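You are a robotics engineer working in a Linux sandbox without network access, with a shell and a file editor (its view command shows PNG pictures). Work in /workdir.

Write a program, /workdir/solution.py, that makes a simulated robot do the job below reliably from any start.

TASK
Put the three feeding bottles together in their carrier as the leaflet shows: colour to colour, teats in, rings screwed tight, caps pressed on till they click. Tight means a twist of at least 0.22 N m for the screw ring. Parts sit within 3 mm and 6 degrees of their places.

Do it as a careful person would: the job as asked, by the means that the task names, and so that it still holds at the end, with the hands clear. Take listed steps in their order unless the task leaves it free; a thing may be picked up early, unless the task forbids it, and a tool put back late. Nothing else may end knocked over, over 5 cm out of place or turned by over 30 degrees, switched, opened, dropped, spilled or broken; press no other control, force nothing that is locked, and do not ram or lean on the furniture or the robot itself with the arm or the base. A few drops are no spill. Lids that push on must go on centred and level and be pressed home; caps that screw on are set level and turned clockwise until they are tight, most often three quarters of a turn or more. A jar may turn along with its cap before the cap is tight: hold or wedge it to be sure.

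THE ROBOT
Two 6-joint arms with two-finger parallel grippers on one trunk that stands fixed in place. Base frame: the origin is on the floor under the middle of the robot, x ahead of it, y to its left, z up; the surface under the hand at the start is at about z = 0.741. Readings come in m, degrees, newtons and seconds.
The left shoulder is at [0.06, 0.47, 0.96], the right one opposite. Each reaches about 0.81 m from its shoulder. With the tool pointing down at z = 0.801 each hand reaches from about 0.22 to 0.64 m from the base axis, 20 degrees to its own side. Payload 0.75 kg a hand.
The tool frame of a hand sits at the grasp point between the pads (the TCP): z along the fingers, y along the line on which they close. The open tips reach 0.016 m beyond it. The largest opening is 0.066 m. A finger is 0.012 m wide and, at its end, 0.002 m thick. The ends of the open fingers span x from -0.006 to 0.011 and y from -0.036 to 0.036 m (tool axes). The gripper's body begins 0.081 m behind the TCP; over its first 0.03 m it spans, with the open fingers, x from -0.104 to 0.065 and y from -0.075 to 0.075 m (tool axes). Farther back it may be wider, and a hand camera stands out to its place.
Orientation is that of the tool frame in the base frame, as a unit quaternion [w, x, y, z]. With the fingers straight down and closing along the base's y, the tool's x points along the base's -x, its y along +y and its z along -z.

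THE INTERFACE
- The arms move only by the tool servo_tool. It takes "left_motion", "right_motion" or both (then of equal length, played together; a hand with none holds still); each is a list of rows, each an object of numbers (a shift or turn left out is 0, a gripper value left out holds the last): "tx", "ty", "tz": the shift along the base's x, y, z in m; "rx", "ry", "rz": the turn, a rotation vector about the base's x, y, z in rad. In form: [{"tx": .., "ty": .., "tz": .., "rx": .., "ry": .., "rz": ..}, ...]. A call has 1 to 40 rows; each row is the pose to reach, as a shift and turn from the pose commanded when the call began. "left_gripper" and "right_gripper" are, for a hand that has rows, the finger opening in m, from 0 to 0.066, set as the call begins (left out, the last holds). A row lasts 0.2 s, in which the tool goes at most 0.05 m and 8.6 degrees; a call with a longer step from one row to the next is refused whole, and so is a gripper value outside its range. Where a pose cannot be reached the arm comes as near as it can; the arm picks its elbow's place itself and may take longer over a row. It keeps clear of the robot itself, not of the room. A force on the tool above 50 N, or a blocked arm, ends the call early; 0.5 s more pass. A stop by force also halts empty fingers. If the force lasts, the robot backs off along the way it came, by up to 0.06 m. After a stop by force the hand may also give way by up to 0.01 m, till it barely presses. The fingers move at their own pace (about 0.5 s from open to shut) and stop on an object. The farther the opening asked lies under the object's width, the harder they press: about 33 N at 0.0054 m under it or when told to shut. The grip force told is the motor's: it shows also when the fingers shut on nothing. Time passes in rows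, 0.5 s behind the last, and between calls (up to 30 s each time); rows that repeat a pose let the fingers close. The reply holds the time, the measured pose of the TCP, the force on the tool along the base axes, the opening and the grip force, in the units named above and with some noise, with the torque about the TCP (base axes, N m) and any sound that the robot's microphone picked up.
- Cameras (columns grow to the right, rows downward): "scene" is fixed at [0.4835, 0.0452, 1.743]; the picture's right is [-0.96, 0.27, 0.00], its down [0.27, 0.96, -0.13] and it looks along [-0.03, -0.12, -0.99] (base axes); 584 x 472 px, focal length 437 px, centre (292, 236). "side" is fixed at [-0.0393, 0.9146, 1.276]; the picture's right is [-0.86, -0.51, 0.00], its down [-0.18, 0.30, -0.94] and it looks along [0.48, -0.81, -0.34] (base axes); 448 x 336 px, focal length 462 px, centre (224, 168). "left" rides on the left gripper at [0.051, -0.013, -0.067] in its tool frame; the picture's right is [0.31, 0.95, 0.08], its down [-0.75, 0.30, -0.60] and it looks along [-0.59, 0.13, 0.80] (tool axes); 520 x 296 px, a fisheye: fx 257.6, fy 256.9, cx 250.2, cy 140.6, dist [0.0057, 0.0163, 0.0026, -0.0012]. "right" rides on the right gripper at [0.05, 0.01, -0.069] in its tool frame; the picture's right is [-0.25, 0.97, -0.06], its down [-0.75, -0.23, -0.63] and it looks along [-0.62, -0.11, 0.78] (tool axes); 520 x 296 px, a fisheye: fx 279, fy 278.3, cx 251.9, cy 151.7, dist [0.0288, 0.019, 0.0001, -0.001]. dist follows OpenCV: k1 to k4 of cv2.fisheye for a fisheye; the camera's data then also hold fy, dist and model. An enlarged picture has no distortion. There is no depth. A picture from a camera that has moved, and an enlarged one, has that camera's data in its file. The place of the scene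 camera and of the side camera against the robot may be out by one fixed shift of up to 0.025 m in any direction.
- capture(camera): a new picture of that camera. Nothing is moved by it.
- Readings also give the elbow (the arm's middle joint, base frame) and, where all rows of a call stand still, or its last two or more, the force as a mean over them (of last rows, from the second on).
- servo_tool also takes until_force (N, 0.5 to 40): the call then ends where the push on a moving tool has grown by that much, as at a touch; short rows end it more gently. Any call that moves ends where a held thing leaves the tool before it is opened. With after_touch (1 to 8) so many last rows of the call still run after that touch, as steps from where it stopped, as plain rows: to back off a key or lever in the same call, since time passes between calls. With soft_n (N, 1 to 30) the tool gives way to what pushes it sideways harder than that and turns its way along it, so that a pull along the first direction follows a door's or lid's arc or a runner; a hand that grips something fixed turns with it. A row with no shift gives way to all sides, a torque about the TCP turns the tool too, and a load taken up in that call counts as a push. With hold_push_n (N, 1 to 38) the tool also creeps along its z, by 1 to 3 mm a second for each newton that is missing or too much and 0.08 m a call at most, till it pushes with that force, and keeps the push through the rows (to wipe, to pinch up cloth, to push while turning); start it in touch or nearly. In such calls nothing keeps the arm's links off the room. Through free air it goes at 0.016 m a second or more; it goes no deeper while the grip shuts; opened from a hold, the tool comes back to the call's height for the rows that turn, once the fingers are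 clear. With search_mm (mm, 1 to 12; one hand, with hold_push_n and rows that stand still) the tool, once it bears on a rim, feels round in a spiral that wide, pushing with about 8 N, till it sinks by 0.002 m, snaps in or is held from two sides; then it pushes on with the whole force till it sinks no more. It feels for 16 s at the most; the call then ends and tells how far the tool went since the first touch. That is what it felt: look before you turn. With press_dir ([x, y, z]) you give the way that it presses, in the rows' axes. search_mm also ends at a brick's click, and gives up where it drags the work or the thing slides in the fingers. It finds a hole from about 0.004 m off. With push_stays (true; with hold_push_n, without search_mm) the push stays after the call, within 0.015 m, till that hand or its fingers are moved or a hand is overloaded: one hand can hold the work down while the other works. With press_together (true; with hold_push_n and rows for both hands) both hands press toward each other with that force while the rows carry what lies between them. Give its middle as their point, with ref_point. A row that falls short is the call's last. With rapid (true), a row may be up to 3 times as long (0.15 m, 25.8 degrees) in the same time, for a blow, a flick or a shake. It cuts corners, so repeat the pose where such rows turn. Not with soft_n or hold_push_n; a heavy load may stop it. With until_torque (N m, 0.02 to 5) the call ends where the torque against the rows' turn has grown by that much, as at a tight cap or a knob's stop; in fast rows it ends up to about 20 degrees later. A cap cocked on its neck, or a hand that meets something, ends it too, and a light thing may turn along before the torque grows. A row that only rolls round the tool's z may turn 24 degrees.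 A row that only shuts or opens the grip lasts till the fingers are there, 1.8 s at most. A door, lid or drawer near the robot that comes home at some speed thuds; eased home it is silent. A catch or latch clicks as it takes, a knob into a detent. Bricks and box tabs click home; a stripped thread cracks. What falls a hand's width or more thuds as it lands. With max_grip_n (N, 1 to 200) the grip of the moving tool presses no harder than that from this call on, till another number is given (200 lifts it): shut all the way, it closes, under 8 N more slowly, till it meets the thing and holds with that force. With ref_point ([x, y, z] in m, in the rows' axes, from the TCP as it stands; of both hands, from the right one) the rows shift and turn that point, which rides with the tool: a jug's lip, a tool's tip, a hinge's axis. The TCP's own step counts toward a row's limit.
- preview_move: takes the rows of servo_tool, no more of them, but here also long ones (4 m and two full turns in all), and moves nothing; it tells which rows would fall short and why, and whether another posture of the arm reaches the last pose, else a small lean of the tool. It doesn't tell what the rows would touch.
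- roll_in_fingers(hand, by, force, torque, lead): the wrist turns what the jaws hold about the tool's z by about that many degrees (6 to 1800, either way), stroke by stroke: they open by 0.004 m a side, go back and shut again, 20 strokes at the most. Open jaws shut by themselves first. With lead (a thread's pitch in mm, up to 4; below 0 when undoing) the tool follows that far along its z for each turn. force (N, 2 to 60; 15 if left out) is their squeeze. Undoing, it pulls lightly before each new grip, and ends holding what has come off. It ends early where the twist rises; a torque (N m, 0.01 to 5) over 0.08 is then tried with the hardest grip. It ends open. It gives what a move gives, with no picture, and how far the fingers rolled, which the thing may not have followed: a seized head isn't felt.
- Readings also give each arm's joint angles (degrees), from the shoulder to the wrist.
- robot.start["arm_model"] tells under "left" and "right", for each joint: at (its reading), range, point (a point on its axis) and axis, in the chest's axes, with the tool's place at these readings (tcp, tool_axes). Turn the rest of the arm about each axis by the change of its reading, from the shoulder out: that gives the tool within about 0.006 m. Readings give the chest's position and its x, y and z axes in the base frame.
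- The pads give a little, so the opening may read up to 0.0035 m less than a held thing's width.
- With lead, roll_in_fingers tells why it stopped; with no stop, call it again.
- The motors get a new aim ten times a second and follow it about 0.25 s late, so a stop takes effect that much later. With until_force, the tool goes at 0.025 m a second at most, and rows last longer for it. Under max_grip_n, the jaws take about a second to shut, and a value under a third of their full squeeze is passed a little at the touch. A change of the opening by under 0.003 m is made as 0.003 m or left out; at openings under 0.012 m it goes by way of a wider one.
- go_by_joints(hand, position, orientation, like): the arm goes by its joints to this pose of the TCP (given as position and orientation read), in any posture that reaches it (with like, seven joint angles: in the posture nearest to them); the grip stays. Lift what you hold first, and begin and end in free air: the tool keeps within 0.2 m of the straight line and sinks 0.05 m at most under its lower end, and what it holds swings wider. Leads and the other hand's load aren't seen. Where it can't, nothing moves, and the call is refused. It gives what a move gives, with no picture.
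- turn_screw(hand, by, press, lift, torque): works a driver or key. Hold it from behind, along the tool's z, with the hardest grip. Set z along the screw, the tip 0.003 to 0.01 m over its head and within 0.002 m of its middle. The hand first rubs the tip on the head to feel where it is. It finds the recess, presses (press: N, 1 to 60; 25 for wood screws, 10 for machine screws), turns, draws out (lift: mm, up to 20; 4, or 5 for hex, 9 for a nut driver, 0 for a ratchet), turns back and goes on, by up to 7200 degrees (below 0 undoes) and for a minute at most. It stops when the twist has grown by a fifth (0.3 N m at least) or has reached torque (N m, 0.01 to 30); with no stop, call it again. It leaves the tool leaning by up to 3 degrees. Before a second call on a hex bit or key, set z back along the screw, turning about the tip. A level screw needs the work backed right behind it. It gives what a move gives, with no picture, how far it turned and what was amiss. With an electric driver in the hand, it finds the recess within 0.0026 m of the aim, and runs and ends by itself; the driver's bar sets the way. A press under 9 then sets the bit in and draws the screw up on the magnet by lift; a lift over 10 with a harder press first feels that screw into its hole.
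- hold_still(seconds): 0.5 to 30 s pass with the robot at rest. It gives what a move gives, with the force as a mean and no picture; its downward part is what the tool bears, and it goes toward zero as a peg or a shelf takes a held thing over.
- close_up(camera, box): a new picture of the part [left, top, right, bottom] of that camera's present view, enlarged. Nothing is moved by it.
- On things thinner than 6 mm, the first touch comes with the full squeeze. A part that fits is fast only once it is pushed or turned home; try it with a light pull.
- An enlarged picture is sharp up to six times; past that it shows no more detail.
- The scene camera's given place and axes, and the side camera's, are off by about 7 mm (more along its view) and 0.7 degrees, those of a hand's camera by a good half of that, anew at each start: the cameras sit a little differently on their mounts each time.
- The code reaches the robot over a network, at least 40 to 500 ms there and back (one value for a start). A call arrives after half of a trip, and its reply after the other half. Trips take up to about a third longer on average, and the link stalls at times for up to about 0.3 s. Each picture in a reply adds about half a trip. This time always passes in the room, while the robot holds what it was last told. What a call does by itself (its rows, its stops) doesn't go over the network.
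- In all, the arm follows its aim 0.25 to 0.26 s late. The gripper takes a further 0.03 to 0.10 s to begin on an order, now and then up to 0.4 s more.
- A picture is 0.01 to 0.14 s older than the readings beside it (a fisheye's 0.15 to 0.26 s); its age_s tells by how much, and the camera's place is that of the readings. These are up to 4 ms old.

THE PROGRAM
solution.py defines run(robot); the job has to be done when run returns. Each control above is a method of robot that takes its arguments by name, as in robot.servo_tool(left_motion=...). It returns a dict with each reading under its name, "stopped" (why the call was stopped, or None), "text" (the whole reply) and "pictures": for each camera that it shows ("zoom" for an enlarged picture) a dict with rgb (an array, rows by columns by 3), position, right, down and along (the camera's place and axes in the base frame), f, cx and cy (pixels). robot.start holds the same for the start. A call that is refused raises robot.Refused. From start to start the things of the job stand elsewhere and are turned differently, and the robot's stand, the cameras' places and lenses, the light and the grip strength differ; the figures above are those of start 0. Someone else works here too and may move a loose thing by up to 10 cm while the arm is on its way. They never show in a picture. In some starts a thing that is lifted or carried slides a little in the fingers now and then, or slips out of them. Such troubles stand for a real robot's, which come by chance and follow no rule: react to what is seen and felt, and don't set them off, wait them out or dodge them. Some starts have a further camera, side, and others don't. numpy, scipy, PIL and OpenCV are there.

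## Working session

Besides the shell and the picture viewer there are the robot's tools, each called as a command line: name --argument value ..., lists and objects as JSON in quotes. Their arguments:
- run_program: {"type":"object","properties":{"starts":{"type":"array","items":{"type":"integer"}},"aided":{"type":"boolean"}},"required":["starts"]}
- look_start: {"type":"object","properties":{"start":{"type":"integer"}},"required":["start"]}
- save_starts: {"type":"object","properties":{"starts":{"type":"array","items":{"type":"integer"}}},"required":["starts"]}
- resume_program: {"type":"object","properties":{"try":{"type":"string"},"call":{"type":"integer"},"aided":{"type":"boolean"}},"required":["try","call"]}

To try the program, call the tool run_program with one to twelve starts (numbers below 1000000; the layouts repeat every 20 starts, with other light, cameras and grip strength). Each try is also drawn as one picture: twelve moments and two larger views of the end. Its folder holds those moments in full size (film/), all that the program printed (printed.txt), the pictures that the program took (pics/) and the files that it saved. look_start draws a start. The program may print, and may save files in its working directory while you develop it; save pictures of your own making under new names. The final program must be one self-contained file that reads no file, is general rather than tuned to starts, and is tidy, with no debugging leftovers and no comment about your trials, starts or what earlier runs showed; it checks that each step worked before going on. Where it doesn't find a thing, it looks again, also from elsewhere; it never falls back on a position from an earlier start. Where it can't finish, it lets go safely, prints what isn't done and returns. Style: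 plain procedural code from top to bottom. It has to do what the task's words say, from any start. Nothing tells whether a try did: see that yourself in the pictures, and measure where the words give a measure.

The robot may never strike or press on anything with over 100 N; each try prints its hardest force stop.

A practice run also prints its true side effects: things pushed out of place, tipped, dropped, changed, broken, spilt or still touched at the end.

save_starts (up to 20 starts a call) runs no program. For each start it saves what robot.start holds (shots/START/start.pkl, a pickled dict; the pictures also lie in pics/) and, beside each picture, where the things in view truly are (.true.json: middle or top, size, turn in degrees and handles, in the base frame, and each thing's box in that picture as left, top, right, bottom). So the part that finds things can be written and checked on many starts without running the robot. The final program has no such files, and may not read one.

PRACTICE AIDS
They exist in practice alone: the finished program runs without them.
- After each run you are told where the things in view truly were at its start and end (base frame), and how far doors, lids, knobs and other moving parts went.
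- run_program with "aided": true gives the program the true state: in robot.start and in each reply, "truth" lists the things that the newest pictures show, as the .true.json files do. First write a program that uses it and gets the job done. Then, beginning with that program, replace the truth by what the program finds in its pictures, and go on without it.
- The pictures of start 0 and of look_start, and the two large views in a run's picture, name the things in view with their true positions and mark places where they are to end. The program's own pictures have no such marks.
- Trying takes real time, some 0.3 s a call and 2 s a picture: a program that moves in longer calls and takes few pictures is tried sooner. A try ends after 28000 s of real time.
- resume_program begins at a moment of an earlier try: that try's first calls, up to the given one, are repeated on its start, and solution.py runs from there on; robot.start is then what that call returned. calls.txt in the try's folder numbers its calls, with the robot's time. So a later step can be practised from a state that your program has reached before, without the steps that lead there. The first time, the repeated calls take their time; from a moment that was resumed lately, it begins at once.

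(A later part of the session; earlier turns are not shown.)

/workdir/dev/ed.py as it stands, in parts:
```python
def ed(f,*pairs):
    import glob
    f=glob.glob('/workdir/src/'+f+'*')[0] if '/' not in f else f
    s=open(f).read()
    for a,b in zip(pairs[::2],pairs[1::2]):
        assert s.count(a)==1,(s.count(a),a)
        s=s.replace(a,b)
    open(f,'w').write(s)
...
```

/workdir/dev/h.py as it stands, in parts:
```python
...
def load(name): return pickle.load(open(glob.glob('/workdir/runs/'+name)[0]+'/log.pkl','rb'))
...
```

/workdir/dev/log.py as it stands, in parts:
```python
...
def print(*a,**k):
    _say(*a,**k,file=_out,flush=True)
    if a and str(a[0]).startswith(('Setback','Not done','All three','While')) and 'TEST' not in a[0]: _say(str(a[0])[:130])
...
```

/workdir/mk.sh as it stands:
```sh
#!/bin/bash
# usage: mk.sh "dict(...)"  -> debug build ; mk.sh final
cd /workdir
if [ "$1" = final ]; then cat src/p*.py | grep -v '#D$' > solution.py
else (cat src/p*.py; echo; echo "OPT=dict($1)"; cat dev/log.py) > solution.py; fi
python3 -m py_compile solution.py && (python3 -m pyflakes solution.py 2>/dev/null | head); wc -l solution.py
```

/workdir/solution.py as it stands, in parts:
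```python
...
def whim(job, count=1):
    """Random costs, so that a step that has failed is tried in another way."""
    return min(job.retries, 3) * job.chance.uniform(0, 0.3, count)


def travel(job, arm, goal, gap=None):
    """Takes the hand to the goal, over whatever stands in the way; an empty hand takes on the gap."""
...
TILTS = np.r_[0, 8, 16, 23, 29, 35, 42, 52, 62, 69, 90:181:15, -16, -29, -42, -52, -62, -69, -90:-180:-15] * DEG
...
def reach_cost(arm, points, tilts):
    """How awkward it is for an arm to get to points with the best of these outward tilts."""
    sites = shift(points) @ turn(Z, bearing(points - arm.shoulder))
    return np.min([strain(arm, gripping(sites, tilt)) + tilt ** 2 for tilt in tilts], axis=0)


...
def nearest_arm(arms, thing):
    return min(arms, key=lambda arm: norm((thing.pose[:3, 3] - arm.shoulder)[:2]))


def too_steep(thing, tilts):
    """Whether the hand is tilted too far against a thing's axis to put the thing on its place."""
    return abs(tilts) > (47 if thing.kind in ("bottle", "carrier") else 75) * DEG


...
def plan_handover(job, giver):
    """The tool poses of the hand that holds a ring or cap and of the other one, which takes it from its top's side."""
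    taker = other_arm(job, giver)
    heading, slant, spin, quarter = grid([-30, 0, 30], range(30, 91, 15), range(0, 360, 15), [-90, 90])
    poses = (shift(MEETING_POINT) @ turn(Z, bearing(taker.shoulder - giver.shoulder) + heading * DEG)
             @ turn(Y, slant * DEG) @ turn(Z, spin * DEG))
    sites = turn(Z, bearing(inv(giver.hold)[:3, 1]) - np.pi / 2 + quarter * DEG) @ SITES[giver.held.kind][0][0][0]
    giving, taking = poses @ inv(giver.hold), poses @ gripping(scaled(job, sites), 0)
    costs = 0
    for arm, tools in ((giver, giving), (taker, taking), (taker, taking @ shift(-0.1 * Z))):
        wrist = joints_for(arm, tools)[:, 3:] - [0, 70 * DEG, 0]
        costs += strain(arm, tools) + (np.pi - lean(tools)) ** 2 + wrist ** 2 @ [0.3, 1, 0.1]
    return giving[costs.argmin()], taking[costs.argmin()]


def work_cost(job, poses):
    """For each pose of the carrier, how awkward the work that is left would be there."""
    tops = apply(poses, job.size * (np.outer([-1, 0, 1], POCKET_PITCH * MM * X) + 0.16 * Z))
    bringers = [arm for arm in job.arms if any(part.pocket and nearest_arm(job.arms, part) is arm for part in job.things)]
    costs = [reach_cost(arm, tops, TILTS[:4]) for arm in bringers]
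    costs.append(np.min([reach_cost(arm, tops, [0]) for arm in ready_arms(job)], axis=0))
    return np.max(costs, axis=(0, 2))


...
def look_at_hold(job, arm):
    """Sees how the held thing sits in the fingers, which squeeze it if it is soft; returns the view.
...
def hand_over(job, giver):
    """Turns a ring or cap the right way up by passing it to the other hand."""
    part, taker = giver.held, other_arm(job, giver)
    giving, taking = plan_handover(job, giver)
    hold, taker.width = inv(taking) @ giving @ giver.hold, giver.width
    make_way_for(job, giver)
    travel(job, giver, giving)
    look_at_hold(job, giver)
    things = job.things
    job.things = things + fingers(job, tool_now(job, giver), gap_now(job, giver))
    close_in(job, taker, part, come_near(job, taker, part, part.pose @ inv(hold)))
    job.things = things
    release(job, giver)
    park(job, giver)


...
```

```bash
cd /workdir; python3 - <<'E'
import pickle, numpy as np
L=pickle.load(open('runs/048_start214/log.pkl','rb'))
for i in range(880-256,890-256):
    n,k,r=L[i]
    c=[x for x in r.get('truth') or [] if x['name']=='bottle carrier']
    print(i+256,n,r.get('right_position'),r.get('right_wrist_force'),r.get('stopped'),c and c[0]['centre'])
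E
cat src/p7*; cat dev/ed.py
```

```text
880 servo_tool [0.5976, -0.3913, 0.7838] [-6.6, -2.8, 2.8] None [0.33, 0.019, 0.765]
881 servo_tool [0.596, -0.3914, 0.8115] [-0.7, 0.1, -4.5] None [0.33, 0.019, 0.765]
882 capture None None None [0.33, 0.019, 0.765]
883 servo_tool [0.4377, -0.1339, 0.8746] [-1.1, -3.6, 3.7] None [0.33, 0.019, 0.765]
884 servo_tool [0.4196, -0.1027, 0.8731] [-1.3, -9.0, 3.7] None [0.317, 0.051, 0.765]
885 servo_tool [0.4195, -0.1026, 0.8731] [-1.6, -9.3, 3.5] None [0.317, 0.051, 0.765]
886 servo_tool [0.4195, -0.1026, 0.873] [3.5, -1.0, 0.5] None [0.317, 0.051, 0.765]
887 servo_tool [0.4195, -0.1026, 0.873] [1.1, -3.3, 1.5] None [0.317, 0.051, 0.765]
888 servo_tool [0.4116, -0.0959, 0.9097] [0.3, 0.5, -4.6] None [0.316, 0.051, 0.765]
889 servo_tool [0.1589, -0.3289, 0.9974] [0.2, 1.2, 3.4] None [0.316, 0.051, 0.765]


# ---------------------------------------------------------------- finding everything

PARKINGS = np.array([55, 88, 0, 50]) * DEG
# Looks over the table with a hand: share of the way from the parts to the carrier, tilt out and aside, roll, range.
OVERLOOKS = ((0.3, 0, 0, 0, 0.22), (0.6, 0, 0, -100, 0.22), (0.6, -15, 20, -30, 0.22), (0.3, 30, 0, 0, 0.22),
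             (0.3, 15, -20, 40, 0.24), (0.6, 0, 0, 110, 0.22), (0.6, 30, 20, -20, 0.28), (0.3, 0, -20, -60, 0.3))
CARRIER_LOOKS = ((1, 0, 0, 0, 0.22), (1, 20, -15, -70, 0.24), (1, 0, 0, -150, 0.22), (1, -10, 20, 60, 0.24),
                 (1, 0, 0, 130, 0.28))


def park(job, arm, angle=PARKINGS[0]):
    """Draws the hand back to beside its shoulder."""
    inward = turn(Z, -np.sign(arm.shoulder[1]) * angle)
    pose = shift(ROUGH_BASE + arm.shoulder) @ inward @ shift([0.17, 0, 0.03]) @ turn(Y, np.pi)
    if norm((tool_now(job, arm) - pose)[:3, 3]) > 0.05:
        travel(job, arm, pose, WIDE_OPEN)


def make_way_for(job, arm):
    park(job, other_arm(job, arm))


def overlooks(job, arm, things, looks):
    """Views of the hand's camera from all sides over these things and the carrier."""
    make_way_for(job, arm)
    halves = np.array_split([thing.pose[:3, 3] * [1, 1, 0] for thing in things], min(2, len(things)))
    for number, (share, tilt, aside, roll, distance) in enumerate(looks):
        aim = (1 - share) * halves[number * len(halves) // len(looks)].mean(0) + share * job.carrier.pose[:3, 3]
        attitude = (turn(Z, bearing(aim - arm.shoulder)) @ turn(X, aside * DEG) @ turn(Y, np.pi - tilt * DEG)
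                    @ turn(Z, roll * DEG))
        ahead = apply(arm.mount, np.outer(np.arange(distance, 1, 0.01), [0, -0.25, 1]))
        tools = shift(aim + 0.02 * Z) @ attitude @ shift(-ahead)
        travel(job, arm, within_reach(arm, tools[np.argmax(tools[:, 2, 3] > 0.17)]), WIDE_OPEN)
        view = hand_view(job, arm)
        cells = CELLS[(norm(CELLS - aim, axis=-1) < 0.25) & ~job.table.leaflet]
        view.cells = cells[in_picture(view, pixels(view, cells))]
        yield view


def looks_around(job):
    """Sets of views to search in: the scene camera's with the arms parked one way or another, then the hands'."""
    for angle in PARKINGS:
        for arm in job.arms:
            park(job, arm, angle)
        look_from_above(job)
        if len(job.trays) == 2 or angle == PARKINGS[-1]:
            yield enlarged_views(job)
    for arm in job.arms:
        known = [thing for thing in missing(job) if thing.pose is not None] or job.things
        if arm.mounted and not arm.held:
            yield from ([view] for view in overlooks(job, arm, known, OVERLOOKS))


def guess_size(job, views):
    """A first measure of how large the things are, against their shapes."""
    for kind, doubt in (("ring", 0.05), ("carrier", 0.02)):
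        found = search(job, views, make_thing(kind, "white", None), len(missing(job, kind)), doubt)
        job.size *= np.mean([probe.larger for probe in found] or [1])


def cargo(job):
    return [part for part in job.parts if part.aboard]


def align_carrier(job, view):
    """Fits the carrier together with the parts aboard, each taken to be on its place; returns their support."""
    for part in cargo(job):
        part.pose = place_of(job, part)
    return refit(job, view, [job.carrier, *cargo(job)], job.carrier.pose,
                 [4, 4, 0, 0, 0, 2], [15, 15, 0, 0, 0, 10])


def carrier_guesses(job, views):
    """Poses in which the carrier may stand: where it was, and then where a search finds it."""
    if job.carrier.pose is not None:
        yield job.carrier.pose
    for probe in search(job, views, job.carrier, 1, 0.012, FAIR_SUPPORT):
        yield probe.pose


def find_carrier(job, views):
    """Adds the carrier and the parts aboard to the job's things, if the views show them."""
    for job.carrier.pose in carrier_guesses(job, views):
        if align_carrier(job, best_view(views, job.carrier)) > SURE_SUPPORT:
            job.things += [job.carrier, *cargo(job)]
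            return


def survey(job):
    """Finds anew everything that isn't in a hand; returns the views that it took."""
    if resumed(job): return  #D
    seen = []
    for views in looks_around(job):
        if not seen:
            job.things = [arm.held for arm in job.arms if arm.held]
        if not (seen or job.calibrations):
            guess_size(job, views)
        seen += views
        if missing(job, "carrier"):
            find_carrier(job, views)
        find_unmoved(job, views)
        for kind in ("ring", "teat", "bottle", "cap"):
            if missing(job, kind):
                find_missing(job, views, missing(job, kind))
        print(' missing', [(t.kind, t.colour) for t in missing(job)])  #D
        if not missing(job):
            break
    if missing(job, "carrier"):
        raise Setback("the carrier is nowhere to be seen")
    if len(job.calibrations) < 2 and not cargo(job):
        job.leaflet = leaflet_points(job)
    return seen


def calibrate(job, views, looks):
    """Measures where the scene camera and each arm that has work to do truly stand, from a survey's views and from
    looks with the hands. The views of earlier calibrations count too, with the things where they stood then."""
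    for view in views:
        view.flow = camera_flow(job, view, np.eye(4))
        note_sightings(job, view, 3)
    adjust(job, job.views + views)
    for arm in job.arms:
        own = [part for part in job.things if part.pocket and nearest_arm(job.arms, part) is arm]
        hand_views = list(overlooks(job, arm, own, looks)) if own else []
        if own and not arm.mounted:
            mount_camera(job, arm, hand_views)
        for view in hand_views:
            if register(job, view):
                views.append(view)
                adjust(job, job.views + views)
        if 2 * sum(view.arm is arm for view in views) < len(hand_views):
            raise Setback(f"the {arm.side} hand's pictures don't match the scene camera's")
    for reach in (3, 2):
        for view in views:
            note_sightings(job, view, reach)
        adjust(job, job.views + views)
    landmarks = {id(thing): copy_of(thing, thing.pose) for thing in job.things}
    for view in views:
        for line in view.sightings:
            line.thing = landmarks[id(line.thing)]
    job.views += views
    job.calibrations.append(looks)
    note_calibration(job)  #D
def ed(f,*pairs):
    import glob
    f=glob.glob('/workdir/src/'+f+'*')[0] if '/' not in f else f
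    s=open(f).read()
    for a,b in zip(pairs[::2],pairs[1::2]):
        assert s.count(a)==1,(s.count(a),a)
        s=s.replace(a,b)
    open(f,'w').write(s)
def fn(name,new):
    """replace a top-level function, wherever it is"""
    import glob,re
    for f in glob.glob('/workdir/src/p*.py'):
        s=open(f).read(); m=re.search(r'^def %s\(.*?(?=\n\n\n|\Z)'%name,s,re.S|re.M)
        if m:
            rest=s[m.end():]
            if new.strip(): s=s[:m.start()]+new.strip('\n')+(rest or '\n')
            else: s=s[:m.start()].rstrip('\n')+(rest or '\n') if not s[:m.start()].rstrip('\n').split('\n')[-1].startswith('# ---') else s[:m.start()]+rest.lstrip('\n')
            open(f,'w').write(s); return
    raise KeyError(name)
```

```bash
cd /workdir; cp -r src src_bak5; python3 - <<'E'
import sys; sys.path.insert(0,'dev')
from ed import *
ed('p8',"""    travel(job, giver, giving)
    look_at_hold(job, giver)
""","""    travel(job, giver, giving)
""")
ed('p6',"""    costs = 0
    for arm, tools in ((giver""","""    costs = whim(job, len(poses))
    for arm, tools in ((giver""",
"""    bringers = [arm for arm in job.arms if any(part.pocket and nearest_arm(job.arms, part) is arm for part in job.things)]
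    costs = [reach_cost(arm, tops, TILTS[:4]) for arm in bringers]
""","""    costs = [reach_cost(arm, tops, TILTS[:4]) for arm in job.arms if parts_near(job, arm)]
""",
'''def too_steep(''','''def parts_near(job, arm):
    return [part for part in job.things if part.pocket and nearest_arm(job.arms, part) is arm]


def too_steep(''')
ed('p7',"own = [part for part in job.things if part.pocket and nearest_arm(job.arms, part) is arm]","own = parts_near(job, arm)")
E
./mk.sh final; awk 'length>120{print FILENAME": "FNR": "length}' solution.py; grep -h "      miss " runs/036*/out.txt | awk '{print}' | python3 -c "
import sys,re,numpy as np
A=np.array([[float(x) for x in re.findall(r'-?\d+\.\d*',l)] for l in sys.stdin])
print(len(A)); l=np.hypot(A[:,0],A[:,1]); print(np.percentile(l,[50,90,97,99,100]),np.percentile(A[:,2],[1,50,90,97,99,100]),np.percentile(A[:,3],[50,90,97,99,100]))"; grep -h "^Setback" runs/036*/out.txt | sort | uniq -c | sort -rn | head -20
```

```text
1900 solution.py
160
[0.62036589 1.72082941 2.36816932 4.88305386 6.18142378] [-1.623 -0.1    0.8    1.4    1.541  1.9  ] [0.65  1.81  2.323 2.441 3.2  ]
      5 Setback: the fingers don't get down round the green ring
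      2 Setback: the pink cap sits askew
      2 Setback: the carrier isn't where it was
      1 Setback: the right arm was stopped: stopped in row 12 (right hand): the held thing left the tool; the commanded pose is now the measured one
      1 Setback: the pink ring isn't where it was
      1 Setback: the pink bottle isn't where it was
      1 Setback: the green ring isn't where it was
      1 Setback: the green ring doesn't go down to its place
      1 Setback: the fingers shut to 0 mm at the pink ring
      1 Setback: the fingers shut to 0 mm at the carrier
      1 Setback: the blue teat isn't where it was
      1 Setback: the blue bottle sits askew
```

run_program --starts '[2003]'

```text
start 2003: the program ran to its end; ended at 1128 s after 708 calls; force stops 0; side effects: none; picture: runs/049_start2003/film.png
truly, at the start (base frame, m): bottle carrier middle [0.55, 0.026, 0.753], turned 40.0 degrees; feeding bottle middle [0.433, 0.304, 0.788], turned -177.0 degrees; bottle teat middle [0.458, 0.211, 0.76], turned 135.0 degrees; feeding bottle middle [0.569, 0.357, 0.788], turned 140.0 degrees; bottle teat middle [0.509, 0.229, 0.76], turned -129.0 degrees; feeding bottle middle [0.499, 0.334, 0.788], turned -106.0 degrees; bottle teat middle [0.582, 0.244, 0.76], turned 12.0 degrees; screw ring middle [0.6, -0.12, 0.749], turned -9.0 degrees; teat cap middle [0.629, -0.207, 0.758], turned 177.0 degrees; screw ring middle [0.539, -0.153, 0.749], turned -100.0 degrees; teat cap middle [0.486, -0.265, 0.758], turned 164.0 degrees; screw ring middle [0.444, -0.194, 0.749], turned 137.0 degrees; teat cap middle [0.579, -0.259, 0.758], turned -80.0 degrees; ring drying tray middle [0.551, -0.209, 0.741], turned -67.0 degrees; bottle drying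 tray middle [0.509, 0.288, 0.741], turned -78.0 degrees
truly, at the end (base frame, m): bottle carrier middle [0.311, -0.035, 0.753], turned 53.0 degrees; feeding bottle middle [0.263, -0.098, 0.792], turned 143.0 degrees; bottle teat middle [0.263, -0.099, 0.856], turned 138.0 degrees; feeding bottle middle [0.311, -0.035, 0.792], turned 141.0 degrees; bottle teat middle [0.358, 0.028, 0.856], turned -158.0 degrees; feeding bottle middle [0.358, 0.028, 0.792], turned -129.0 degrees; bottle teat middle [0.312, -0.035, 0.856], turned -33.0 degrees; screw ring middle [0.263, -0.098, 0.842], turned 100.0 degrees; teat cap middle [0.263, -0.098, 0.866], turned -141.0 degrees; screw ring middle [0.311, -0.035, 0.842], turned -20.0 degrees; teat cap middle [0.311, -0.035, 0.866], turned -157.0 degrees; screw ring middle [0.358, 0.028, 0.842], turned 96.0 degrees; teat cap middle [0.358, 0.028, 0.866], turned 31.0 degrees; bottle drying tray middle [0.509, 0.288, 0.741], turned -78.0 degrees
All three bottles are put together.
```

View /workdir/runs/049_start2003/film.png

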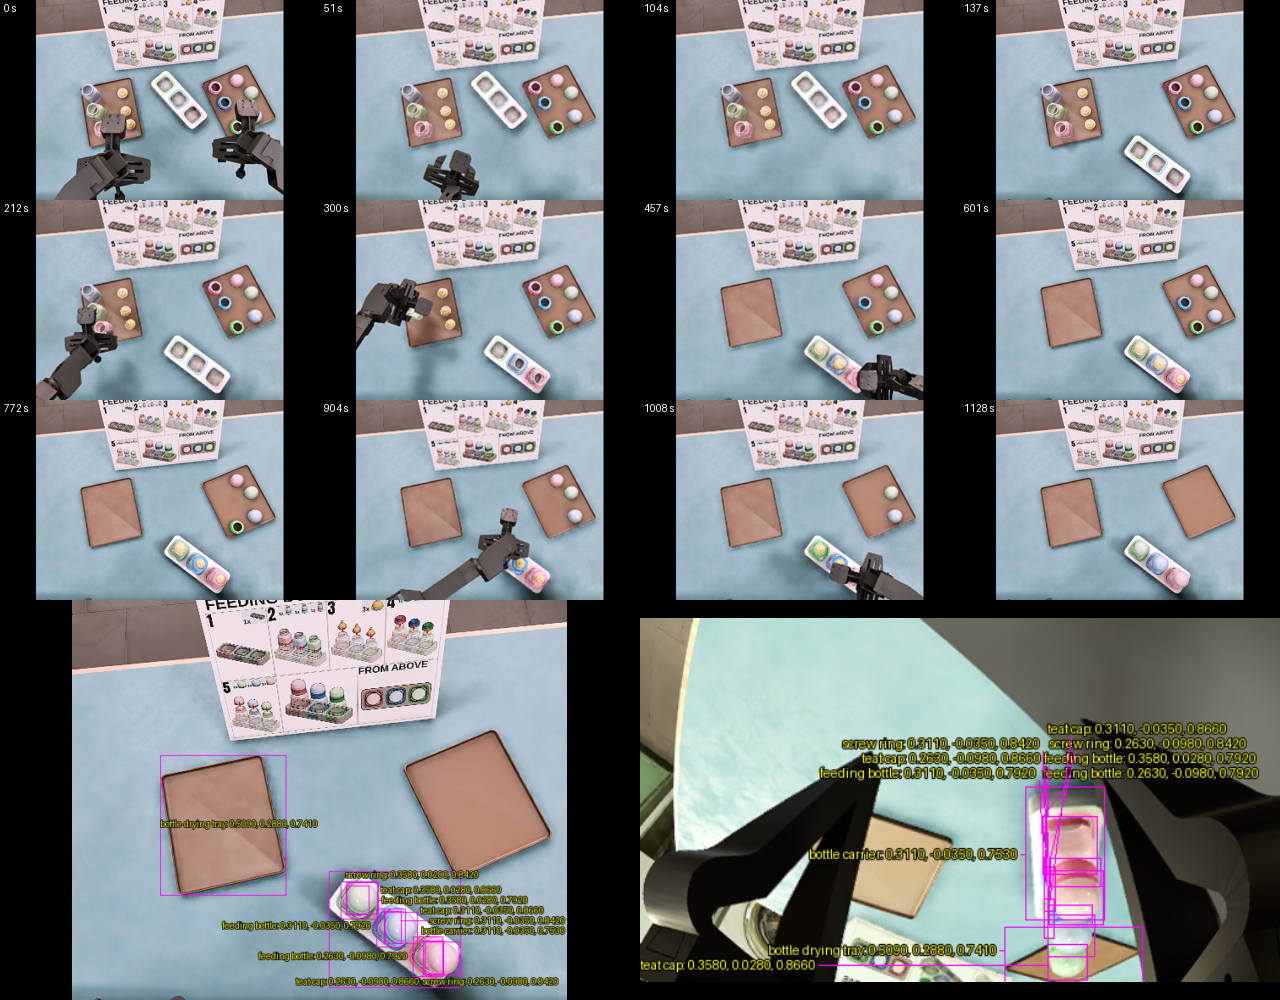

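```bash
cd /workdir; ls runs/049_start2003 runs/049_start2003/film; head -c 600 runs/049_start2003/calls.txt
```

```text
runs/049_start2003:
calls.txt
film
film.png
pics
printed.txt
solution.py

runs/049_start2003/film:
00_0s.png
01_51s.png
02_104s.png
03_137s.png
04_212s.png
05_300s.png
06_457s.png
07_601s.png
08_772s.png
09_904s.png
10_1008s.png
11_1128s.png
1 3.2 s servo_tool
2 6.5 s servo_tool
3 6.6 s capture
4 7.7 s close_up
5 7.8 s close_up
6 23.5 s servo_tool
7 23.6 s capture
8 28.1 s servo_tool
9 28.1 s capture
10 32.5 s servo_tool
11 32.6 s capture
12 36.4 s servo_tool
13 36.5 s capture
14 40.3 s servo_tool
15 40.3 s capture
16 45.0 s servo_tool
17 45.0 s capture
18 51.5 s servo_tool
19 51.6 s capture
20 56.2 s servo_tool
21 56.3 s capture
22 62.2 s servo_tool
23 66.0 s servo_tool
24 66.1 s capture
25 70.5 s servo_tool
26 70.5 s capture
27 75.0 s servo_tool
28 75.1 s capture
29 78.9 s servo_tool
30 78.9 s capture
31 82.1 s servo_tool
32 82.
```

```bash
cd /workdir; cp solution.py final_v1.py; ./mk.sh "setbacks=12"
```

```text
2033 solution.py
```

run_program --starts '[400,402,403,404,405,406,407,408,410,415,416,419]' --aided true

```text
start 400: the program ran to its end; ended at 1595 s after 787 calls; force stops 0; side effects: none; picture: runs/050_start400/film.png
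truly, at the start (base frame, m): bottle carrier middle [0.491, -0.104, 0.758], turned 100.0 degrees; feeding bottle middle [0.442, 0.231, 0.791], turned -113.0 degrees; bottle teat middle [0.444, 0.133, 0.765], turned -44.0 degrees; feeding bottle middle [0.611, 0.227, 0.791], turned 16.0 degrees; bottle teat middle [0.539, 0.132, 0.765], turned -121.0 degrees; feeding bottle middle [0.531, 0.218, 0.791], turned -9.0 degrees; bottle teat middle [0.61, 0.153, 0.765], turned 26.0 degrees; screw ring middle [0.416, -0.263, 0.755], turned 132.0 degrees; teat cap middle [0.459, -0.381, 0.763], turned 7.0 degrees; screw ring middle [0.577, -0.342, 0.755], turned -103.0 degrees; teat cap middle [0.565, -0.402, 0.763], turned 146.0 degrees; screw ring middle [0.485, -0.295, 0.755], turned 118.0 degrees; teat cap middle [0.391, -0.347, 0.763], turned 66.0 degrees; bottle drying tray middle [0.524, 0.169, 0.747], turned -86.0 degrees; ring drying tray middle [0.488, -0.348, 0.747], turned -107.0 degrees
truly, at the end (base frame, m): bottle carrier middle [0.312, 0.022, 0.758], turned 118.0 degrees; feeding bottle middle [0.346, -0.044, 0.795], turned -154.0 degrees; bottle teat middle [0.347, -0.044, 0.855], turned -59.0 degrees; feeding bottle middle [0.312, 0.023, 0.795], turned 118.0 degrees; bottle teat middle [0.312, 0.024, 0.855], turned -156.0 degrees; feeding bottle middle [0.277, 0.089, 0.795], turned -63.0 degrees; screw ring middle [0.346, -0.044, 0.842], turned 78.0 degrees; teat cap middle [0.346, -0.044, 0.865], turned 75.0 degrees; screw ring middle [0.312, 0.023, 0.842], turned -95.0 degrees; teat cap middle [0.312, 0.023, 0.865], turned -109.0 degrees; screw ring middle [0.277, 0.089, 0.842], turned -113.0 degrees; teat cap middle [0.277, 0.089, 0.865], turned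 -63.0 degrees; ring drying tray middle [0.488, -0.348, 0.747], turned -107.0 degrees
All three bottles are put together.
cpu 121 s, calls 788

start 402: the simulator could not run this start; take another

start 403: the program ran to its end; ended at 1415 s after 704 calls; force stops 0; side effects: none; picture: runs/050_start403/film.png
truly, at the start (base frame, m): bottle carrier middle [0.55, 0.026, 0.753], turned 40.0 degrees; feeding bottle middle [0.433, 0.304, 0.788], turned -177.0 degrees; bottle teat middle [0.458, 0.211, 0.76], turned 135.0 degrees; feeding bottle middle [0.569, 0.357, 0.788], turned 140.0 degrees; bottle teat middle [0.509, 0.229, 0.76], turned -129.0 degrees; feeding bottle middle [0.499, 0.334, 0.788], turned -106.0 degrees; bottle teat middle [0.582, 0.244, 0.76], turned 12.0 degrees; screw ring middle [0.6, -0.12, 0.749], turned -9.0 degrees; teat cap middle [0.629, -0.207, 0.758], turned 177.0 degrees; screw ring middle [0.539, -0.153, 0.749], turned -100.0 degrees; teat cap middle [0.486, -0.265, 0.758], turned 164.0 degrees; screw ring middle [0.444, -0.194, 0.749], turned 137.0 degrees; teat cap middle [0.579, -0.259, 0.758], turned -80.0 degrees; bottle drying tray middle [0.509, 0.288, 0.741], turned -78.0 degrees; ring drying tray middle [0.551, -0.209, 0.741], turned -67.0 degrees
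truly, at the end (base frame, m): bottle carrier middle [0.318, -0.028, 0.753], turned 45.0 degrees; feeding bottle middle [0.263, -0.083, 0.792], turned 134.0 degrees; bottle teat middle [0.318, -0.028, 0.856], turned 95.0 degrees; feeding bottle middle [0.318, -0.028, 0.792], turned 134.0 degrees; bottle teat middle [0.263, -0.083, 0.856], turned -129.0 degrees; feeding bottle middle [0.374, 0.028, 0.792], turned -135.0 degrees; bottle teat middle [0.375, 0.028, 0.856], turned -31.0 degrees; screw ring middle [0.263, -0.083, 0.842], turned 92.0 degrees; teat cap middle [0.263, -0.083, 0.866], turned -152.0 degrees; screw ring middle [0.318, -0.028, 0.842], turned -24.0 degrees; teat cap middle [0.318, -0.028, 0.866], turned -158.0 degrees; screw ring middle [0.374, 0.028, 0.842], turned 89.0 degrees; teat cap middle [0.374, 0.028, 0.866], turned 36.0 degrees; bottle drying tray middle [0.512, 0.287, 0.741], turned -77.0 degrees
All three bottles are put together.
cpu 125 s, calls 705

start 404: the program ran to its end; ended at 1561 s after 771 calls; force stops 0; side effects: none; picture: runs/050_start404/film.png
truly, at the start (base frame, m): bottle carrier middle [0.589, 0.043, 0.755], turned 118.0 degrees; feeding bottle middle [0.625, 0.336, 0.792], turned 123.0 degrees; bottle teat middle [0.533, 0.279, 0.762], turned 140.0 degrees; feeding bottle middle [0.555, 0.369, 0.792], turned 75.0 degrees; bottle teat middle [0.597, 0.258, 0.762], turned -15.0 degrees; feeding bottle middle [0.704, 0.355, 0.792], turned 113.0 degrees; bottle teat middle [0.681, 0.263, 0.762], turned 163.0 degrees; screw ring middle [0.52, -0.166, 0.751], turned -32.0 degrees; teat cap middle [0.427, -0.295, 0.76], turned -17.0 degrees; screw ring middle [0.428, -0.2, 0.751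], turned 6.0 degrees; teat cap middle [0.607, -0.279, 0.76], turned -135.0 degrees; screw ring middle [0.594, -0.182, 0.751], turned -116.0 degrees; teat cap middle [0.493, -0.286, 0.76], turned -31.0 degrees; ring drying tray middle [0.51, -0.228, 0.742], turned -89.0 degrees
truly, at the end (base frame, m): bottle carrier middle [0.32, 0.011, 0.755], turned 114.0 degrees; feeding bottle middle [0.354, -0.065, 0.796], turned 112.0 degrees; bottle teat middle [0.354, -0.066, 0.864], turned 102.0 degrees; feeding bottle middle [0.32, 0.012, 0.796], turned 22.0 degrees; bottle teat middle [0.32, 0.012, 0.864], turned -53.0 degrees; feeding bottle middle [0.287, 0.088, 0.796], turned -68.0 degrees; bottle teat middle [0.287, 0.088, 0.864], turned 121.0 degrees; screw ring middle [0.354, -0.065, 0.849], turned -6.0 degrees; teat cap middle [0.354, -0.065, 0.874], turned 9.0 degrees; screw ring middle [0.32, 0.012, 0.849], turned -89.0 degrees; teat cap middle [0.32, 0.012, 0.874], turned -114.0 degrees; screw ring middle [0.287, 0.088, 0.849], turned -29.0 degrees; teat cap middle [0.287, 0.088, 0.874], turned -39.0 degrees
Setback: the pink ring isn't where it was
All three bottles are put together.
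cpu 125 s, calls 772

start 405: the program ran to its end; ended at 1504 s after 820 calls; force stops 0; side effects: none; picture: runs/050_start405/film.png
truly, at the start (base frame, m): bottle carrier middle [0.582, -0.055, 0.749], turned -59.0 degrees; feeding bottle middle [0.557, 0.258, 0.783], turned 116.0 degrees; bottle teat middle [0.489, 0.169, 0.756], turned 3.0 degrees; feeding bottle middle [0.493, 0.231, 0.783], turned 166.0 degrees; bottle teat middle [0.555, 0.145, 0.756], turned 30.0 degrees; feeding bottle middle [0.636, 0.236, 0.783], turned 7.0 degrees; bottle teat middle [0.636, 0.161, 0.756], turned 103.0 degrees; screw ring middle [0.585, -0.319, 0.745], turned -129.0 degrees; teat cap middle [0.488, -0.36, 0.754], turned -105.0 degrees; screw ring middle [0.419, -0.297, 0.745], turned -119.0 degrees; teat cap middle [0.566, -0.381, 0.754], turned 71.0 degrees; screw ring middle [0.487, -0.298, 0.745], turned 25.0 degrees; teat cap middle [0.411, -0.36, 0.754], turned 32.0 degrees; ring drying tray middle [0.488, -0.338, 0.737], turned -103.0 degrees; bottle drying tray middle [0.564, 0.203, 0.737], turned -92.0 degrees
truly, at the end (base frame, m): bottle carrier middle [0.322, 0.024, 0.749], turned -69.0 degrees; feeding bottle middle [0.293, 0.097, 0.787], turned 111.0 degrees; bottle teat middle [0.349, -0.049, 0.851], turned -35.0 degrees; feeding bottle middle [0.321, 0.024, 0.787], turned -161.0 degrees; bottle teat middle [0.321, 0.024, 0.851], turned -18.0 degrees; feeding bottle middle [0.349, -0.049, 0.787], turned -70.0 degrees; bottle teat middle [0.294, 0.096, 0.851], turned 80.0 degrees; screw ring middle [0.293, 0.097, 0.837], turned 171.0 degrees; teat cap middle [0.293, 0.097, 0.861], turned -25.0 degrees; screw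 ring middle [0.321, 0.024, 0.837], turned -165.0 degrees; teat cap middle [0.321, 0.024, 0.861], turned 149.0 degrees; screw ring middle [0.349, -0.049, 0.837], turned -23.0 degrees; teat cap middle [0.349, -0.049, 0.861], turned 118.0 degrees; ring drying tray middle [0.488, -0.338, 0.737], turned -103.0 degrees
All three bottles are put together.
cpu 123 s, calls 821

start 406: the program ran to its end; ended at 1528 s after 722 calls; force stops 0; side effects: none; picture: runs/050_start406/film.png
truly, at the start (base frame, m): bottle carrier middle [0.573, 0.005, 0.753], turned -5.0 degrees; feeding bottle middle [0.569, 0.24, 0.786], turned -136.0 degrees; bottle teat middle [0.489, 0.161, 0.76], turned -39.0 degrees; feeding bottle middle [0.486, 0.241, 0.786], turned 140.0 degrees; bottle teat middle [0.551, 0.165, 0.76], turned -4.0 degrees; feeding bottle middle [0.651, 0.254, 0.786], turned -103.0 degrees; bottle teat middle [0.65, 0.157, 0.76], turned 153.0 degrees; screw ring middle [0.621, -0.251, 0.75], turned 146.0 degrees; teat cap middle [0.651, -0.324, 0.758], turned 101.0 degrees; screw ring middle [0.55, -0.254, 0.75], turned 5.0 degrees; teat cap middle [0.468, -0.385, 0.758], turned 15.0 degrees; screw ring middle [0.453, -0.279, 0.75], turned 115.0 degrees; teat cap middle [0.536, -0.339, 0.758], turned -82.0 degrees; ring drying tray middle [0.544, -0.314, 0.741], turned -75.0 degrees
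truly, at the end (base frame, m): bottle carrier middle [0.334, 0.019, 0.753], turned -61.0 degrees; feeding bottle middle [0.297, 0.085, 0.79], turned -153.0 degrees; bottle teat middle [0.296, 0.085, 0.851], turned -72.0 degrees; feeding bottle middle [0.334, 0.02, 0.79], turned 27.0 degrees; bottle teat middle [0.333, 0.019, 0.851], turned -53.0 degrees; feeding bottle middle [0.37, -0.046, 0.79], turned 118.0 degrees; bottle teat middle [0.37, -0.046, 0.851], turned 120.0 degrees; screw ring middle [0.297, 0.085, 0.838], turned -93.0 degrees; teat cap middle [0.297, 0.085, 0.861], turned 159.0 degrees; screw ring middle [0.334, 0.02, 0.838], turned 102.0 degrees; teat cap middle [0.334, 0.02, 0.861], turned 70.0 degrees; screw ring middle [0.37, -0.046, 0.838], turned -36.0 degrees; teat cap middle [0.37, -0.046, 0.861], turned -14.0 degrees
Setback: the green ring isn't where it was
All three bottles are put together.
cpu 138 s, calls 723

start 407: the program ran to its end; ended at 1572 s after 785 calls; force stops 0; side effects: none; picture: runs/050_start407/film.png
truly, at the start (base frame, m): bottle carrier middle [0.515, 0.003, 0.767], turned -68.0 degrees; feeding bottle middle [0.585, 0.352, 0.803], turned 73.0 degrees; bottle teat middle [0.401, 0.26, 0.774], turned -144.0 degrees; feeding bottle middle [0.505, 0.356, 0.803], turned -46.0 degrees; bottle teat middle [0.484, 0.273, 0.774], turned -100.0 degrees; feeding bottle middle [0.416, 0.37, 0.803], turned -40.0 degrees; bottle teat middle [0.561, 0.284, 0.774], turned 88.0 degrees; screw ring middle [0.468, -0.2, 0.763], turned 123.0 degrees; teat cap middle [0.538, -0.284, 0.772], turned -162.0 degrees; screw ring middle [0.623, -0.204, 0.763], turned 112.0 degrees; teat cap middle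 [0.463, -0.271, 0.772], turned 175.0 degrees; screw ring middle [0.556, -0.212, 0.763], turned -133.0 degrees; teat cap middle [0.619, -0.282, 0.772], turned -75.0 degrees; bottle drying tray middle [0.499, 0.32, 0.754], turned -94.0 degrees; ring drying tray middle [0.555, -0.249, 0.754], turned -93.0 degrees
truly, at the end (base frame, m): bottle carrier middle [0.284, 0.005, 0.767], turned -81.0 degrees; feeding bottle middle [0.271, 0.086, 0.808], turned 8.0 degrees; bottle teat middle [0.298, -0.076, 0.875], turned -46.0 degrees; feeding bottle middle [0.284, 0.005, 0.808], turned -83.0 degrees; bottle teat middle [0.284, 0.006, 0.875], turned 105.0 degrees; feeding bottle middle [0.297, -0.076, 0.808], turned 98.0 degrees; bottle teat middle [0.271, 0.087, 0.875], turned 48.0 degrees; screw ring middle [0.271, 0.086, 0.86], turned 60.0 degrees; teat cap middle [0.271, 0.086, 0.885], turned -73.0 degrees; screw ring middle [0.284, 0.005, 0.86], turned -8.0 degrees; teat cap middle [0.284, 0.005, 0.885], turned 108.0 degrees; screw ring middle [0.297, -0.076, 0.86], turned 107.0 degrees; teat cap middle [0.297, -0.076, 0.885], turned -23.0 degrees; bottle drying tray middle [0.498, 0.319, 0.754], turned -93.0 degrees
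All three bottles are put together.
cpu 125 s, calls 786

start 408: the program ran to its end; ended at 1602 s after 849 calls; force stops 0; side effects: none; picture: runs/050_start408/film.png
truly, at the start (base frame, m): bottle carrier middle [0.577, 0.032, 0.751], turned -177.0 degrees; feeding bottle middle [0.683, 0.282, 0.784], turned -124.0 degrees; bottle teat middle [0.508, 0.222, 0.758], turned 52.0 degrees; feeding bottle middle [0.592, 0.309, 0.784], turned -39.0 degrees; bottle teat middle [0.6, 0.221, 0.758], turned -119.0 degrees; feeding bottle middle [0.536, 0.335, 0.784], turned -39.0 degrees; bottle teat middle [0.645, 0.198, 0.758], turned -115.0 degrees; screw ring middle [0.42, -0.177, 0.748], turned 152.0 degrees; teat cap middle [0.557, -0.322, 0.756], turned -131.0 degrees; screw ring middle [0.573, -0.2, 0.748], turned -43.0 degrees; teat cap middle [0.486, -0.301, 0.756], turned -32.0 degrees; screw ring middle [0.518, -0.179, 0.748], turned 129.0 degrees; teat cap middle [0.429, -0.249, 0.756], turned 130.0 degrees; ring drying tray middle [0.498, -0.236, 0.74], turned -102.0 degrees; bottle drying tray middle [0.594, 0.27, 0.74], turned -100.0 degrees
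truly, at the end (base frame, m): bottle carrier middle [0.313, -0.004, 0.751], turned -142.0 degrees; feeding bottle middle [0.371, 0.041, 0.787], turned -143.0 degrees; bottle teat middle [0.256, -0.049, 0.847], turned 24.0 degrees; feeding bottle middle [0.313, -0.004, 0.787], turned -144.0 degrees; bottle teat middle [0.313, -0.003, 0.847], turned -168.0 degrees; feeding bottle middle [0.255, -0.049, 0.787], turned 127.0 degrees; screw ring middle [0.371, 0.041, 0.834], turned 93.0 degrees; teat cap middle [0.371, 0.041, 0.856], turned -120.0 degrees; screw ring middle [0.313, -0.004, 0.834], turned -147.0 degrees; teat cap middle [0.313, -0.004, 0.856], turned -36.0 degrees; screw ring middle [0.255, -0.049, 0.834], turned -10.0 degrees; teat cap middle [0.255, -0.049, 0.856], turned 158.0 degrees; ring drying tray middle [0.498, -0.236, 0.74], turned -102.0 degrees
Setback: the green ring isn't where it was
Setback: the blue cap hasn't clicked home
All three bottles are put together.
cpu 149 s, calls 850

start 410: the program did not end by itself; ended at 753 s after 457 calls; force stops 0; side effects: feed ring blue is still touched; picture: runs/050_start410/film.png
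truly, at the start (base frame, m): bottle carrier middle [0.574, 0.055, 0.75], turned -114.0 degrees; feeding bottle middle [0.479, 0.374, 0.784], turned -44.0 degrees; bottle teat middle [0.465, 0.258, 0.757], turned -127.0 degrees; feeding bottle middle [0.63, 0.354, 0.784], turned 92.0 degrees; bottle teat middle [0.531, 0.277, 0.757], turned -15.0 degrees; feeding bottle middle [0.56, 0.371, 0.784], turned -136.0 degrees; bottle teat middle [0.616, 0.281, 0.757], turned 52.0 degrees; screw ring middle [0.634, -0.166, 0.747], turned 8.0 degrees; teat cap middle [0.543, -0.22, 0.755], turned 98.0 degrees; screw ring middle [0.531, -0.143, 0.747], turned 152.0 degrees; teat cap middle [0.468, -0.224, 0.755], turned -41.0 degrees; screw ring middle [0.463, -0.154, 0.747], turned -170.0 degrees; teat cap middle [0.634, -0.242, 0.755], turned 46.0 degrees; ring drying tray middle [0.549, -0.193, 0.738], turned -96.0 degrees; bottle drying tray middle [0.547, 0.324, 0.738], turned -91.0 degrees
truly, at the end (base frame, m): bottle carrier middle [0.281, -0.008, 0.75], turned -97.0 degrees; feeding bottle middle [0.292, 0.069, 0.788], turned -100.0 degrees; bottle teat middle [0.281, -0.007, 0.851], turned -171.0 degrees; feeding bottle middle [0.281, -0.008, 0.788], turned -11.0 degrees; bottle teat middle [0.291, 0.068, 0.851], turned -54.0 degrees; feeding bottle middle [0.271, -0.084, 0.788], turned 173.0 degrees; bottle teat middle [0.27, -0.084, 0.851], turned 17.0 degrees; screw ring middle [0.292, 0.069, 0.837], turned 179.0 degrees; teat cap middle [0.543, -0.22, 0.755], turned 98.0 degrees; screw ring middle [0.281, -0.008, 0.837], turned -30.0 degrees; teat cap middle [0.468, -0.224, 0.755], turned -41.0 degrees; screw ring middle [0.473, -0.125, 0.747], turned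 -169.0 degrees; teat cap middle [0.634, -0.242, 0.755], turned 46.0 degrees; ring drying tray middle [0.549, -0.193, 0.738], turned -96.0 degrees; bottle drying tray middle [0.548, 0.324, 0.738], turned -90.0 degrees

start 415: the program ran to its end; ended at 1515 s after 813 calls; force stops 0; side effects: none; picture: runs/050_start415/film.png
truly, at the start (base frame, m): bottle carrier middle [0.501, 0.082, 0.763], turned 80.0 degrees; feeding bottle middle [0.502, 0.387, 0.797], turned 164.0 degrees; bottle teat middle [0.412, 0.309, 0.77], turned -128.0 degrees; feeding bottle middle [0.404, 0.411, 0.797], turned -112.0 degrees; bottle teat middle [0.503, 0.284, 0.77], turned -97.0 degrees; feeding bottle middle [0.576, 0.387, 0.797], turned -121.0 degrees; bottle teat middle [0.559, 0.312, 0.77], turned 136.0 degrees; screw ring middle [0.672, -0.159, 0.76], turned 8.0 degrees; teat cap middle [0.495, -0.208, 0.768], turned -37.0 degrees; screw ring middle [0.529, -0.096, 0.76], turned 79.0 degrees; teat cap middle [0.587, -0.19, 0.768], turned 78.0 degrees; screw ring middle [0.616, -0.133, 0.76], turned -65.0 degrees; teat cap middle [0.671, -0.244, 0.768], turned -50.0 degrees; bottle drying tray middle [0.492, 0.349, 0.751], turned -86.0 degrees
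truly, at the end (base frame, m): bottle carrier middle [0.29, -0.001, 0.763], turned 95.0 degrees; feeding bottle middle [0.298, -0.079, 0.801], turned 94.0 degrees; bottle teat middle [0.298, -0.079, 0.864], turned -141.0 degrees; feeding bottle middle [0.289, -0.001, 0.801], turned -175.0 degrees; bottle teat middle [0.283, 0.076, 0.864], turned -136.0 degrees; feeding bottle middle [0.283, 0.076, 0.801], turned -174.0 degrees; bottle teat middle [0.29, -0.001, 0.864], turned 95.0 degrees; screw ring middle [0.298, -0.079, 0.851], turned -103.0 degrees; teat cap middle [0.298, -0.079, 0.874], turned -14.0 degrees; screw ring middle [0.289, -0.001, 0.851], turned -30.0 degrees; teat cap middle [0.289, -0.001, 0.874], turned 157.0 degrees; screw ring middle [0.283, 0.076, 0.851], turned -170.0 degrees; teat cap middle [0.283, 0.076, 0.874], turned 2.0 degrees; bottle drying tray middle [0.492, 0.349, 0.751], turned -86.0 degrees
Setback: the fingers shut to 0 mm at the pink ring
All three bottles are put together.
cpu 129 s, calls 814

start 416: the simulator could not run this start; take another

start 419: the program ran to its end; ended at 1458 s after 771 calls; force stops 0; side effects: none; picture: runs/050_start419/film.png
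truly, at the start (base frame, m): bottle carrier middle [0.54, 0.028, 0.755], turned 18.0 degrees; feeding bottle middle [0.557, 0.288, 0.79], turned -21.0 degrees; bottle teat middle [0.456, 0.182, 0.762], turned 169.0 degrees; feeding bottle middle [0.631, 0.262, 0.79], turned -125.0 degrees; bottle teat middle [0.524, 0.195, 0.762], turned 65.0 degrees; feeding bottle middle [0.471, 0.307, 0.79], turned -45.0 degrees; bottle teat middle [0.633, 0.193, 0.762], turned -168.0 degrees; screw ring middle [0.434, -0.21, 0.751], turned 140.0 degrees; teat cap middle [0.493, -0.3, 0.759], turned 110.0 degrees; screw ring middle [0.502, -0.224, 0.751], turned 131.0 degrees; teat cap middle [0.612, -0.302, 0.759], turned 59.0 degrees; screw ring middle [0.593, -0.197, 0.751], turned 125.0 degrees; teat cap middle [0.409, -0.306, 0.759], turned 89.0 degrees; bottle drying tray middle [0.547, 0.234, 0.742], turned -96.0 degrees; ring drying tray middle [0.518, -0.26, 0.742], turned -98.0 degrees
truly, at the end (base frame, m): bottle carrier middle [0.318, -0.018, 0.755], turned 69.0 degrees; feeding bottle middle [0.29, -0.093, 0.794], turned -114.0 degrees; bottle teat middle [0.319, -0.019, 0.86], turned 149.0 degrees; feeding bottle middle [0.318, -0.018, 0.794], turned 159.0 degrees; bottle teat middle [0.346, 0.058, 0.86], turned 37.0 degrees; feeding bottle middle [0.347, 0.058, 0.794], turned -23.0 degrees; bottle teat middle [0.29, -0.094, 0.86], turned 155.0 degrees; screw ring middle [0.29, -0.093, 0.846], turned 148.0 degrees; teat cap middle [0.29, -0.093, 0.87], turned 141.0 degrees; screw ring middle [0.318, -0.018, 0.846], turned 143.0 degrees; teat cap middle [0.318, -0.018, 0.87], turned 104.0 degrees; screw ring middle [0.347, 0.058, 0.846], turned 100.0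 degrees; teat cap middle [0.347, 0.058, 0.87], turned 40.0 degrees; ring drying tray middle [0.518, -0.26, 0.742], turned -98.0 degrees
All three bottles are put together.
cpu 126 s, calls 772
```

```bash
cd /workdir; ls -d runs/050*; for s in 410 402 416; do echo "### $s"; ls runs/050_start$s 2>/dev/null| grep -v '^f[0-9]' | tr '\n' ' '; echo; tail -5 runs/050_start$s/out.txt | cut -c1-170; tail -3 runs/050_start$s/calls.txt; cat runs/050_start$s/printed.txt | tail -5; done; df -h /workdir /tmp | cat; free -g; du -sh runs; ls -l --time-style=full-iso runs/050_start4{08,10}/{out.txt,film.png}
```

```text
runs/050_start400
runs/050_start402
runs/050_start403
runs/050_start404
runs/050_start405
runs/050_start406
runs/050_start407
runs/050_start408
runs/050_start410
runs/050_start415
runs/050_start419
### 410
calls.txt film film.png job049.pkl job092.pkl job124.pkl job157.pkl job190.pkl job218.pkl job245.pkl job275.pkl job372.pkl out.txt pics printed.txt solution.py 
      [452] push 7 roll 55 off[ 0.2  0.2 -2.8 -0.  -0.3  0.2] F[ 2.  1. 11.] T0.03 g49.0
      [453] push 7 roll 65 off[ 0.6 -0.3 -2.8 -0.  -0.  -0.1] F[-0. -3.  7.] T0.04 g49.0
      [454] push 7 roll 75 off[ 0.6 -0.3 -2.9 -0.1  0.1 -0.1] F[-2. -5.  7.] T0.08 g49.0
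      [455] push 7 roll 85 off[ 0.5 -0.1 -3.  -0.2 -0.1  0.1] F[ 0. -3.  8.] T0.12 g49.0
      [456] push 7 roll 94 off[ 0.3 -0.3 -3.1 -0.  -0.1  0. ] F[ 2.  2. 12.] T0.22 g49.0
455 748.8 s servo_tool
456 751.0 s servo_tool
457 752.6 s servo_tool
### 402
job048.pkl job089.pkl job123.pkl job155.pkl job188.pkl job216.pkl job244.pkl job275.pkl job409.pkl job541.pkl job548.pkl job557.pkl job563.pkl job572.pkl job577.pkl job582.pkl job587.pkl job592.pkl job597.pkl job602.pkl out.txt pics printed.txt solution.py 
 r 0.97 c 0.84 c 0.85 c 0.86 missing []
==== green ring call 602 t 1254
   grasp right cost 9.11 tilt 53 strain 0.31 crowd 1.24 site 19 hold 52 [ 33.  65.  51.  48.  17. -54.]
Setback: no hand can get at the green ring
     at call 602
Setback: no hand can get at the green ring
Setback: no hand can get at the green ring
Setback: no hand can get at the green ring
Setback: no hand can get at the green ring
Setback: no hand can get at the green ring
### 416

Filesystem      Size  Used Avail Use% Mounted on
/dev/vda        252G   21G   61G  26% /
/dev/vda        252G   21G   61G  26% /
               total        used        free      shared  buff/cache   available
Mem:               3           0           2           0           1           3
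Swap:              0           0           0
18G	runs
-rw-r--r-- 1 agent agent 1264432 1970-01-01 00:00:00.000000000 +0000 runs/050_start408/film.png
-rw-r--r-- 1 agent agent   48522 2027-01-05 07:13:41.080902075 +0000 runs/050_start408/out.txt
-rw-r--r-- 1 agent agent 1510649 1970-01-01 00:00:00.000000000 +0000 runs/050_start410/film.png
-rw-r--r-- 1 agent agent   24473 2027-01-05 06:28:06.948786754 +0000 runs/050_start410/out.txttail: cannot open 'runs/050_start402/calls.txt' for reading: No such file or directory
tail: cannot open 'runs/050_start416/out.txt' for reading: No such file or directory
tail: cannot open 'runs/050_start416/calls.txt' for reading: No such file or directory
cat: runs/050_start416/printed.txt: No such file or directory
```

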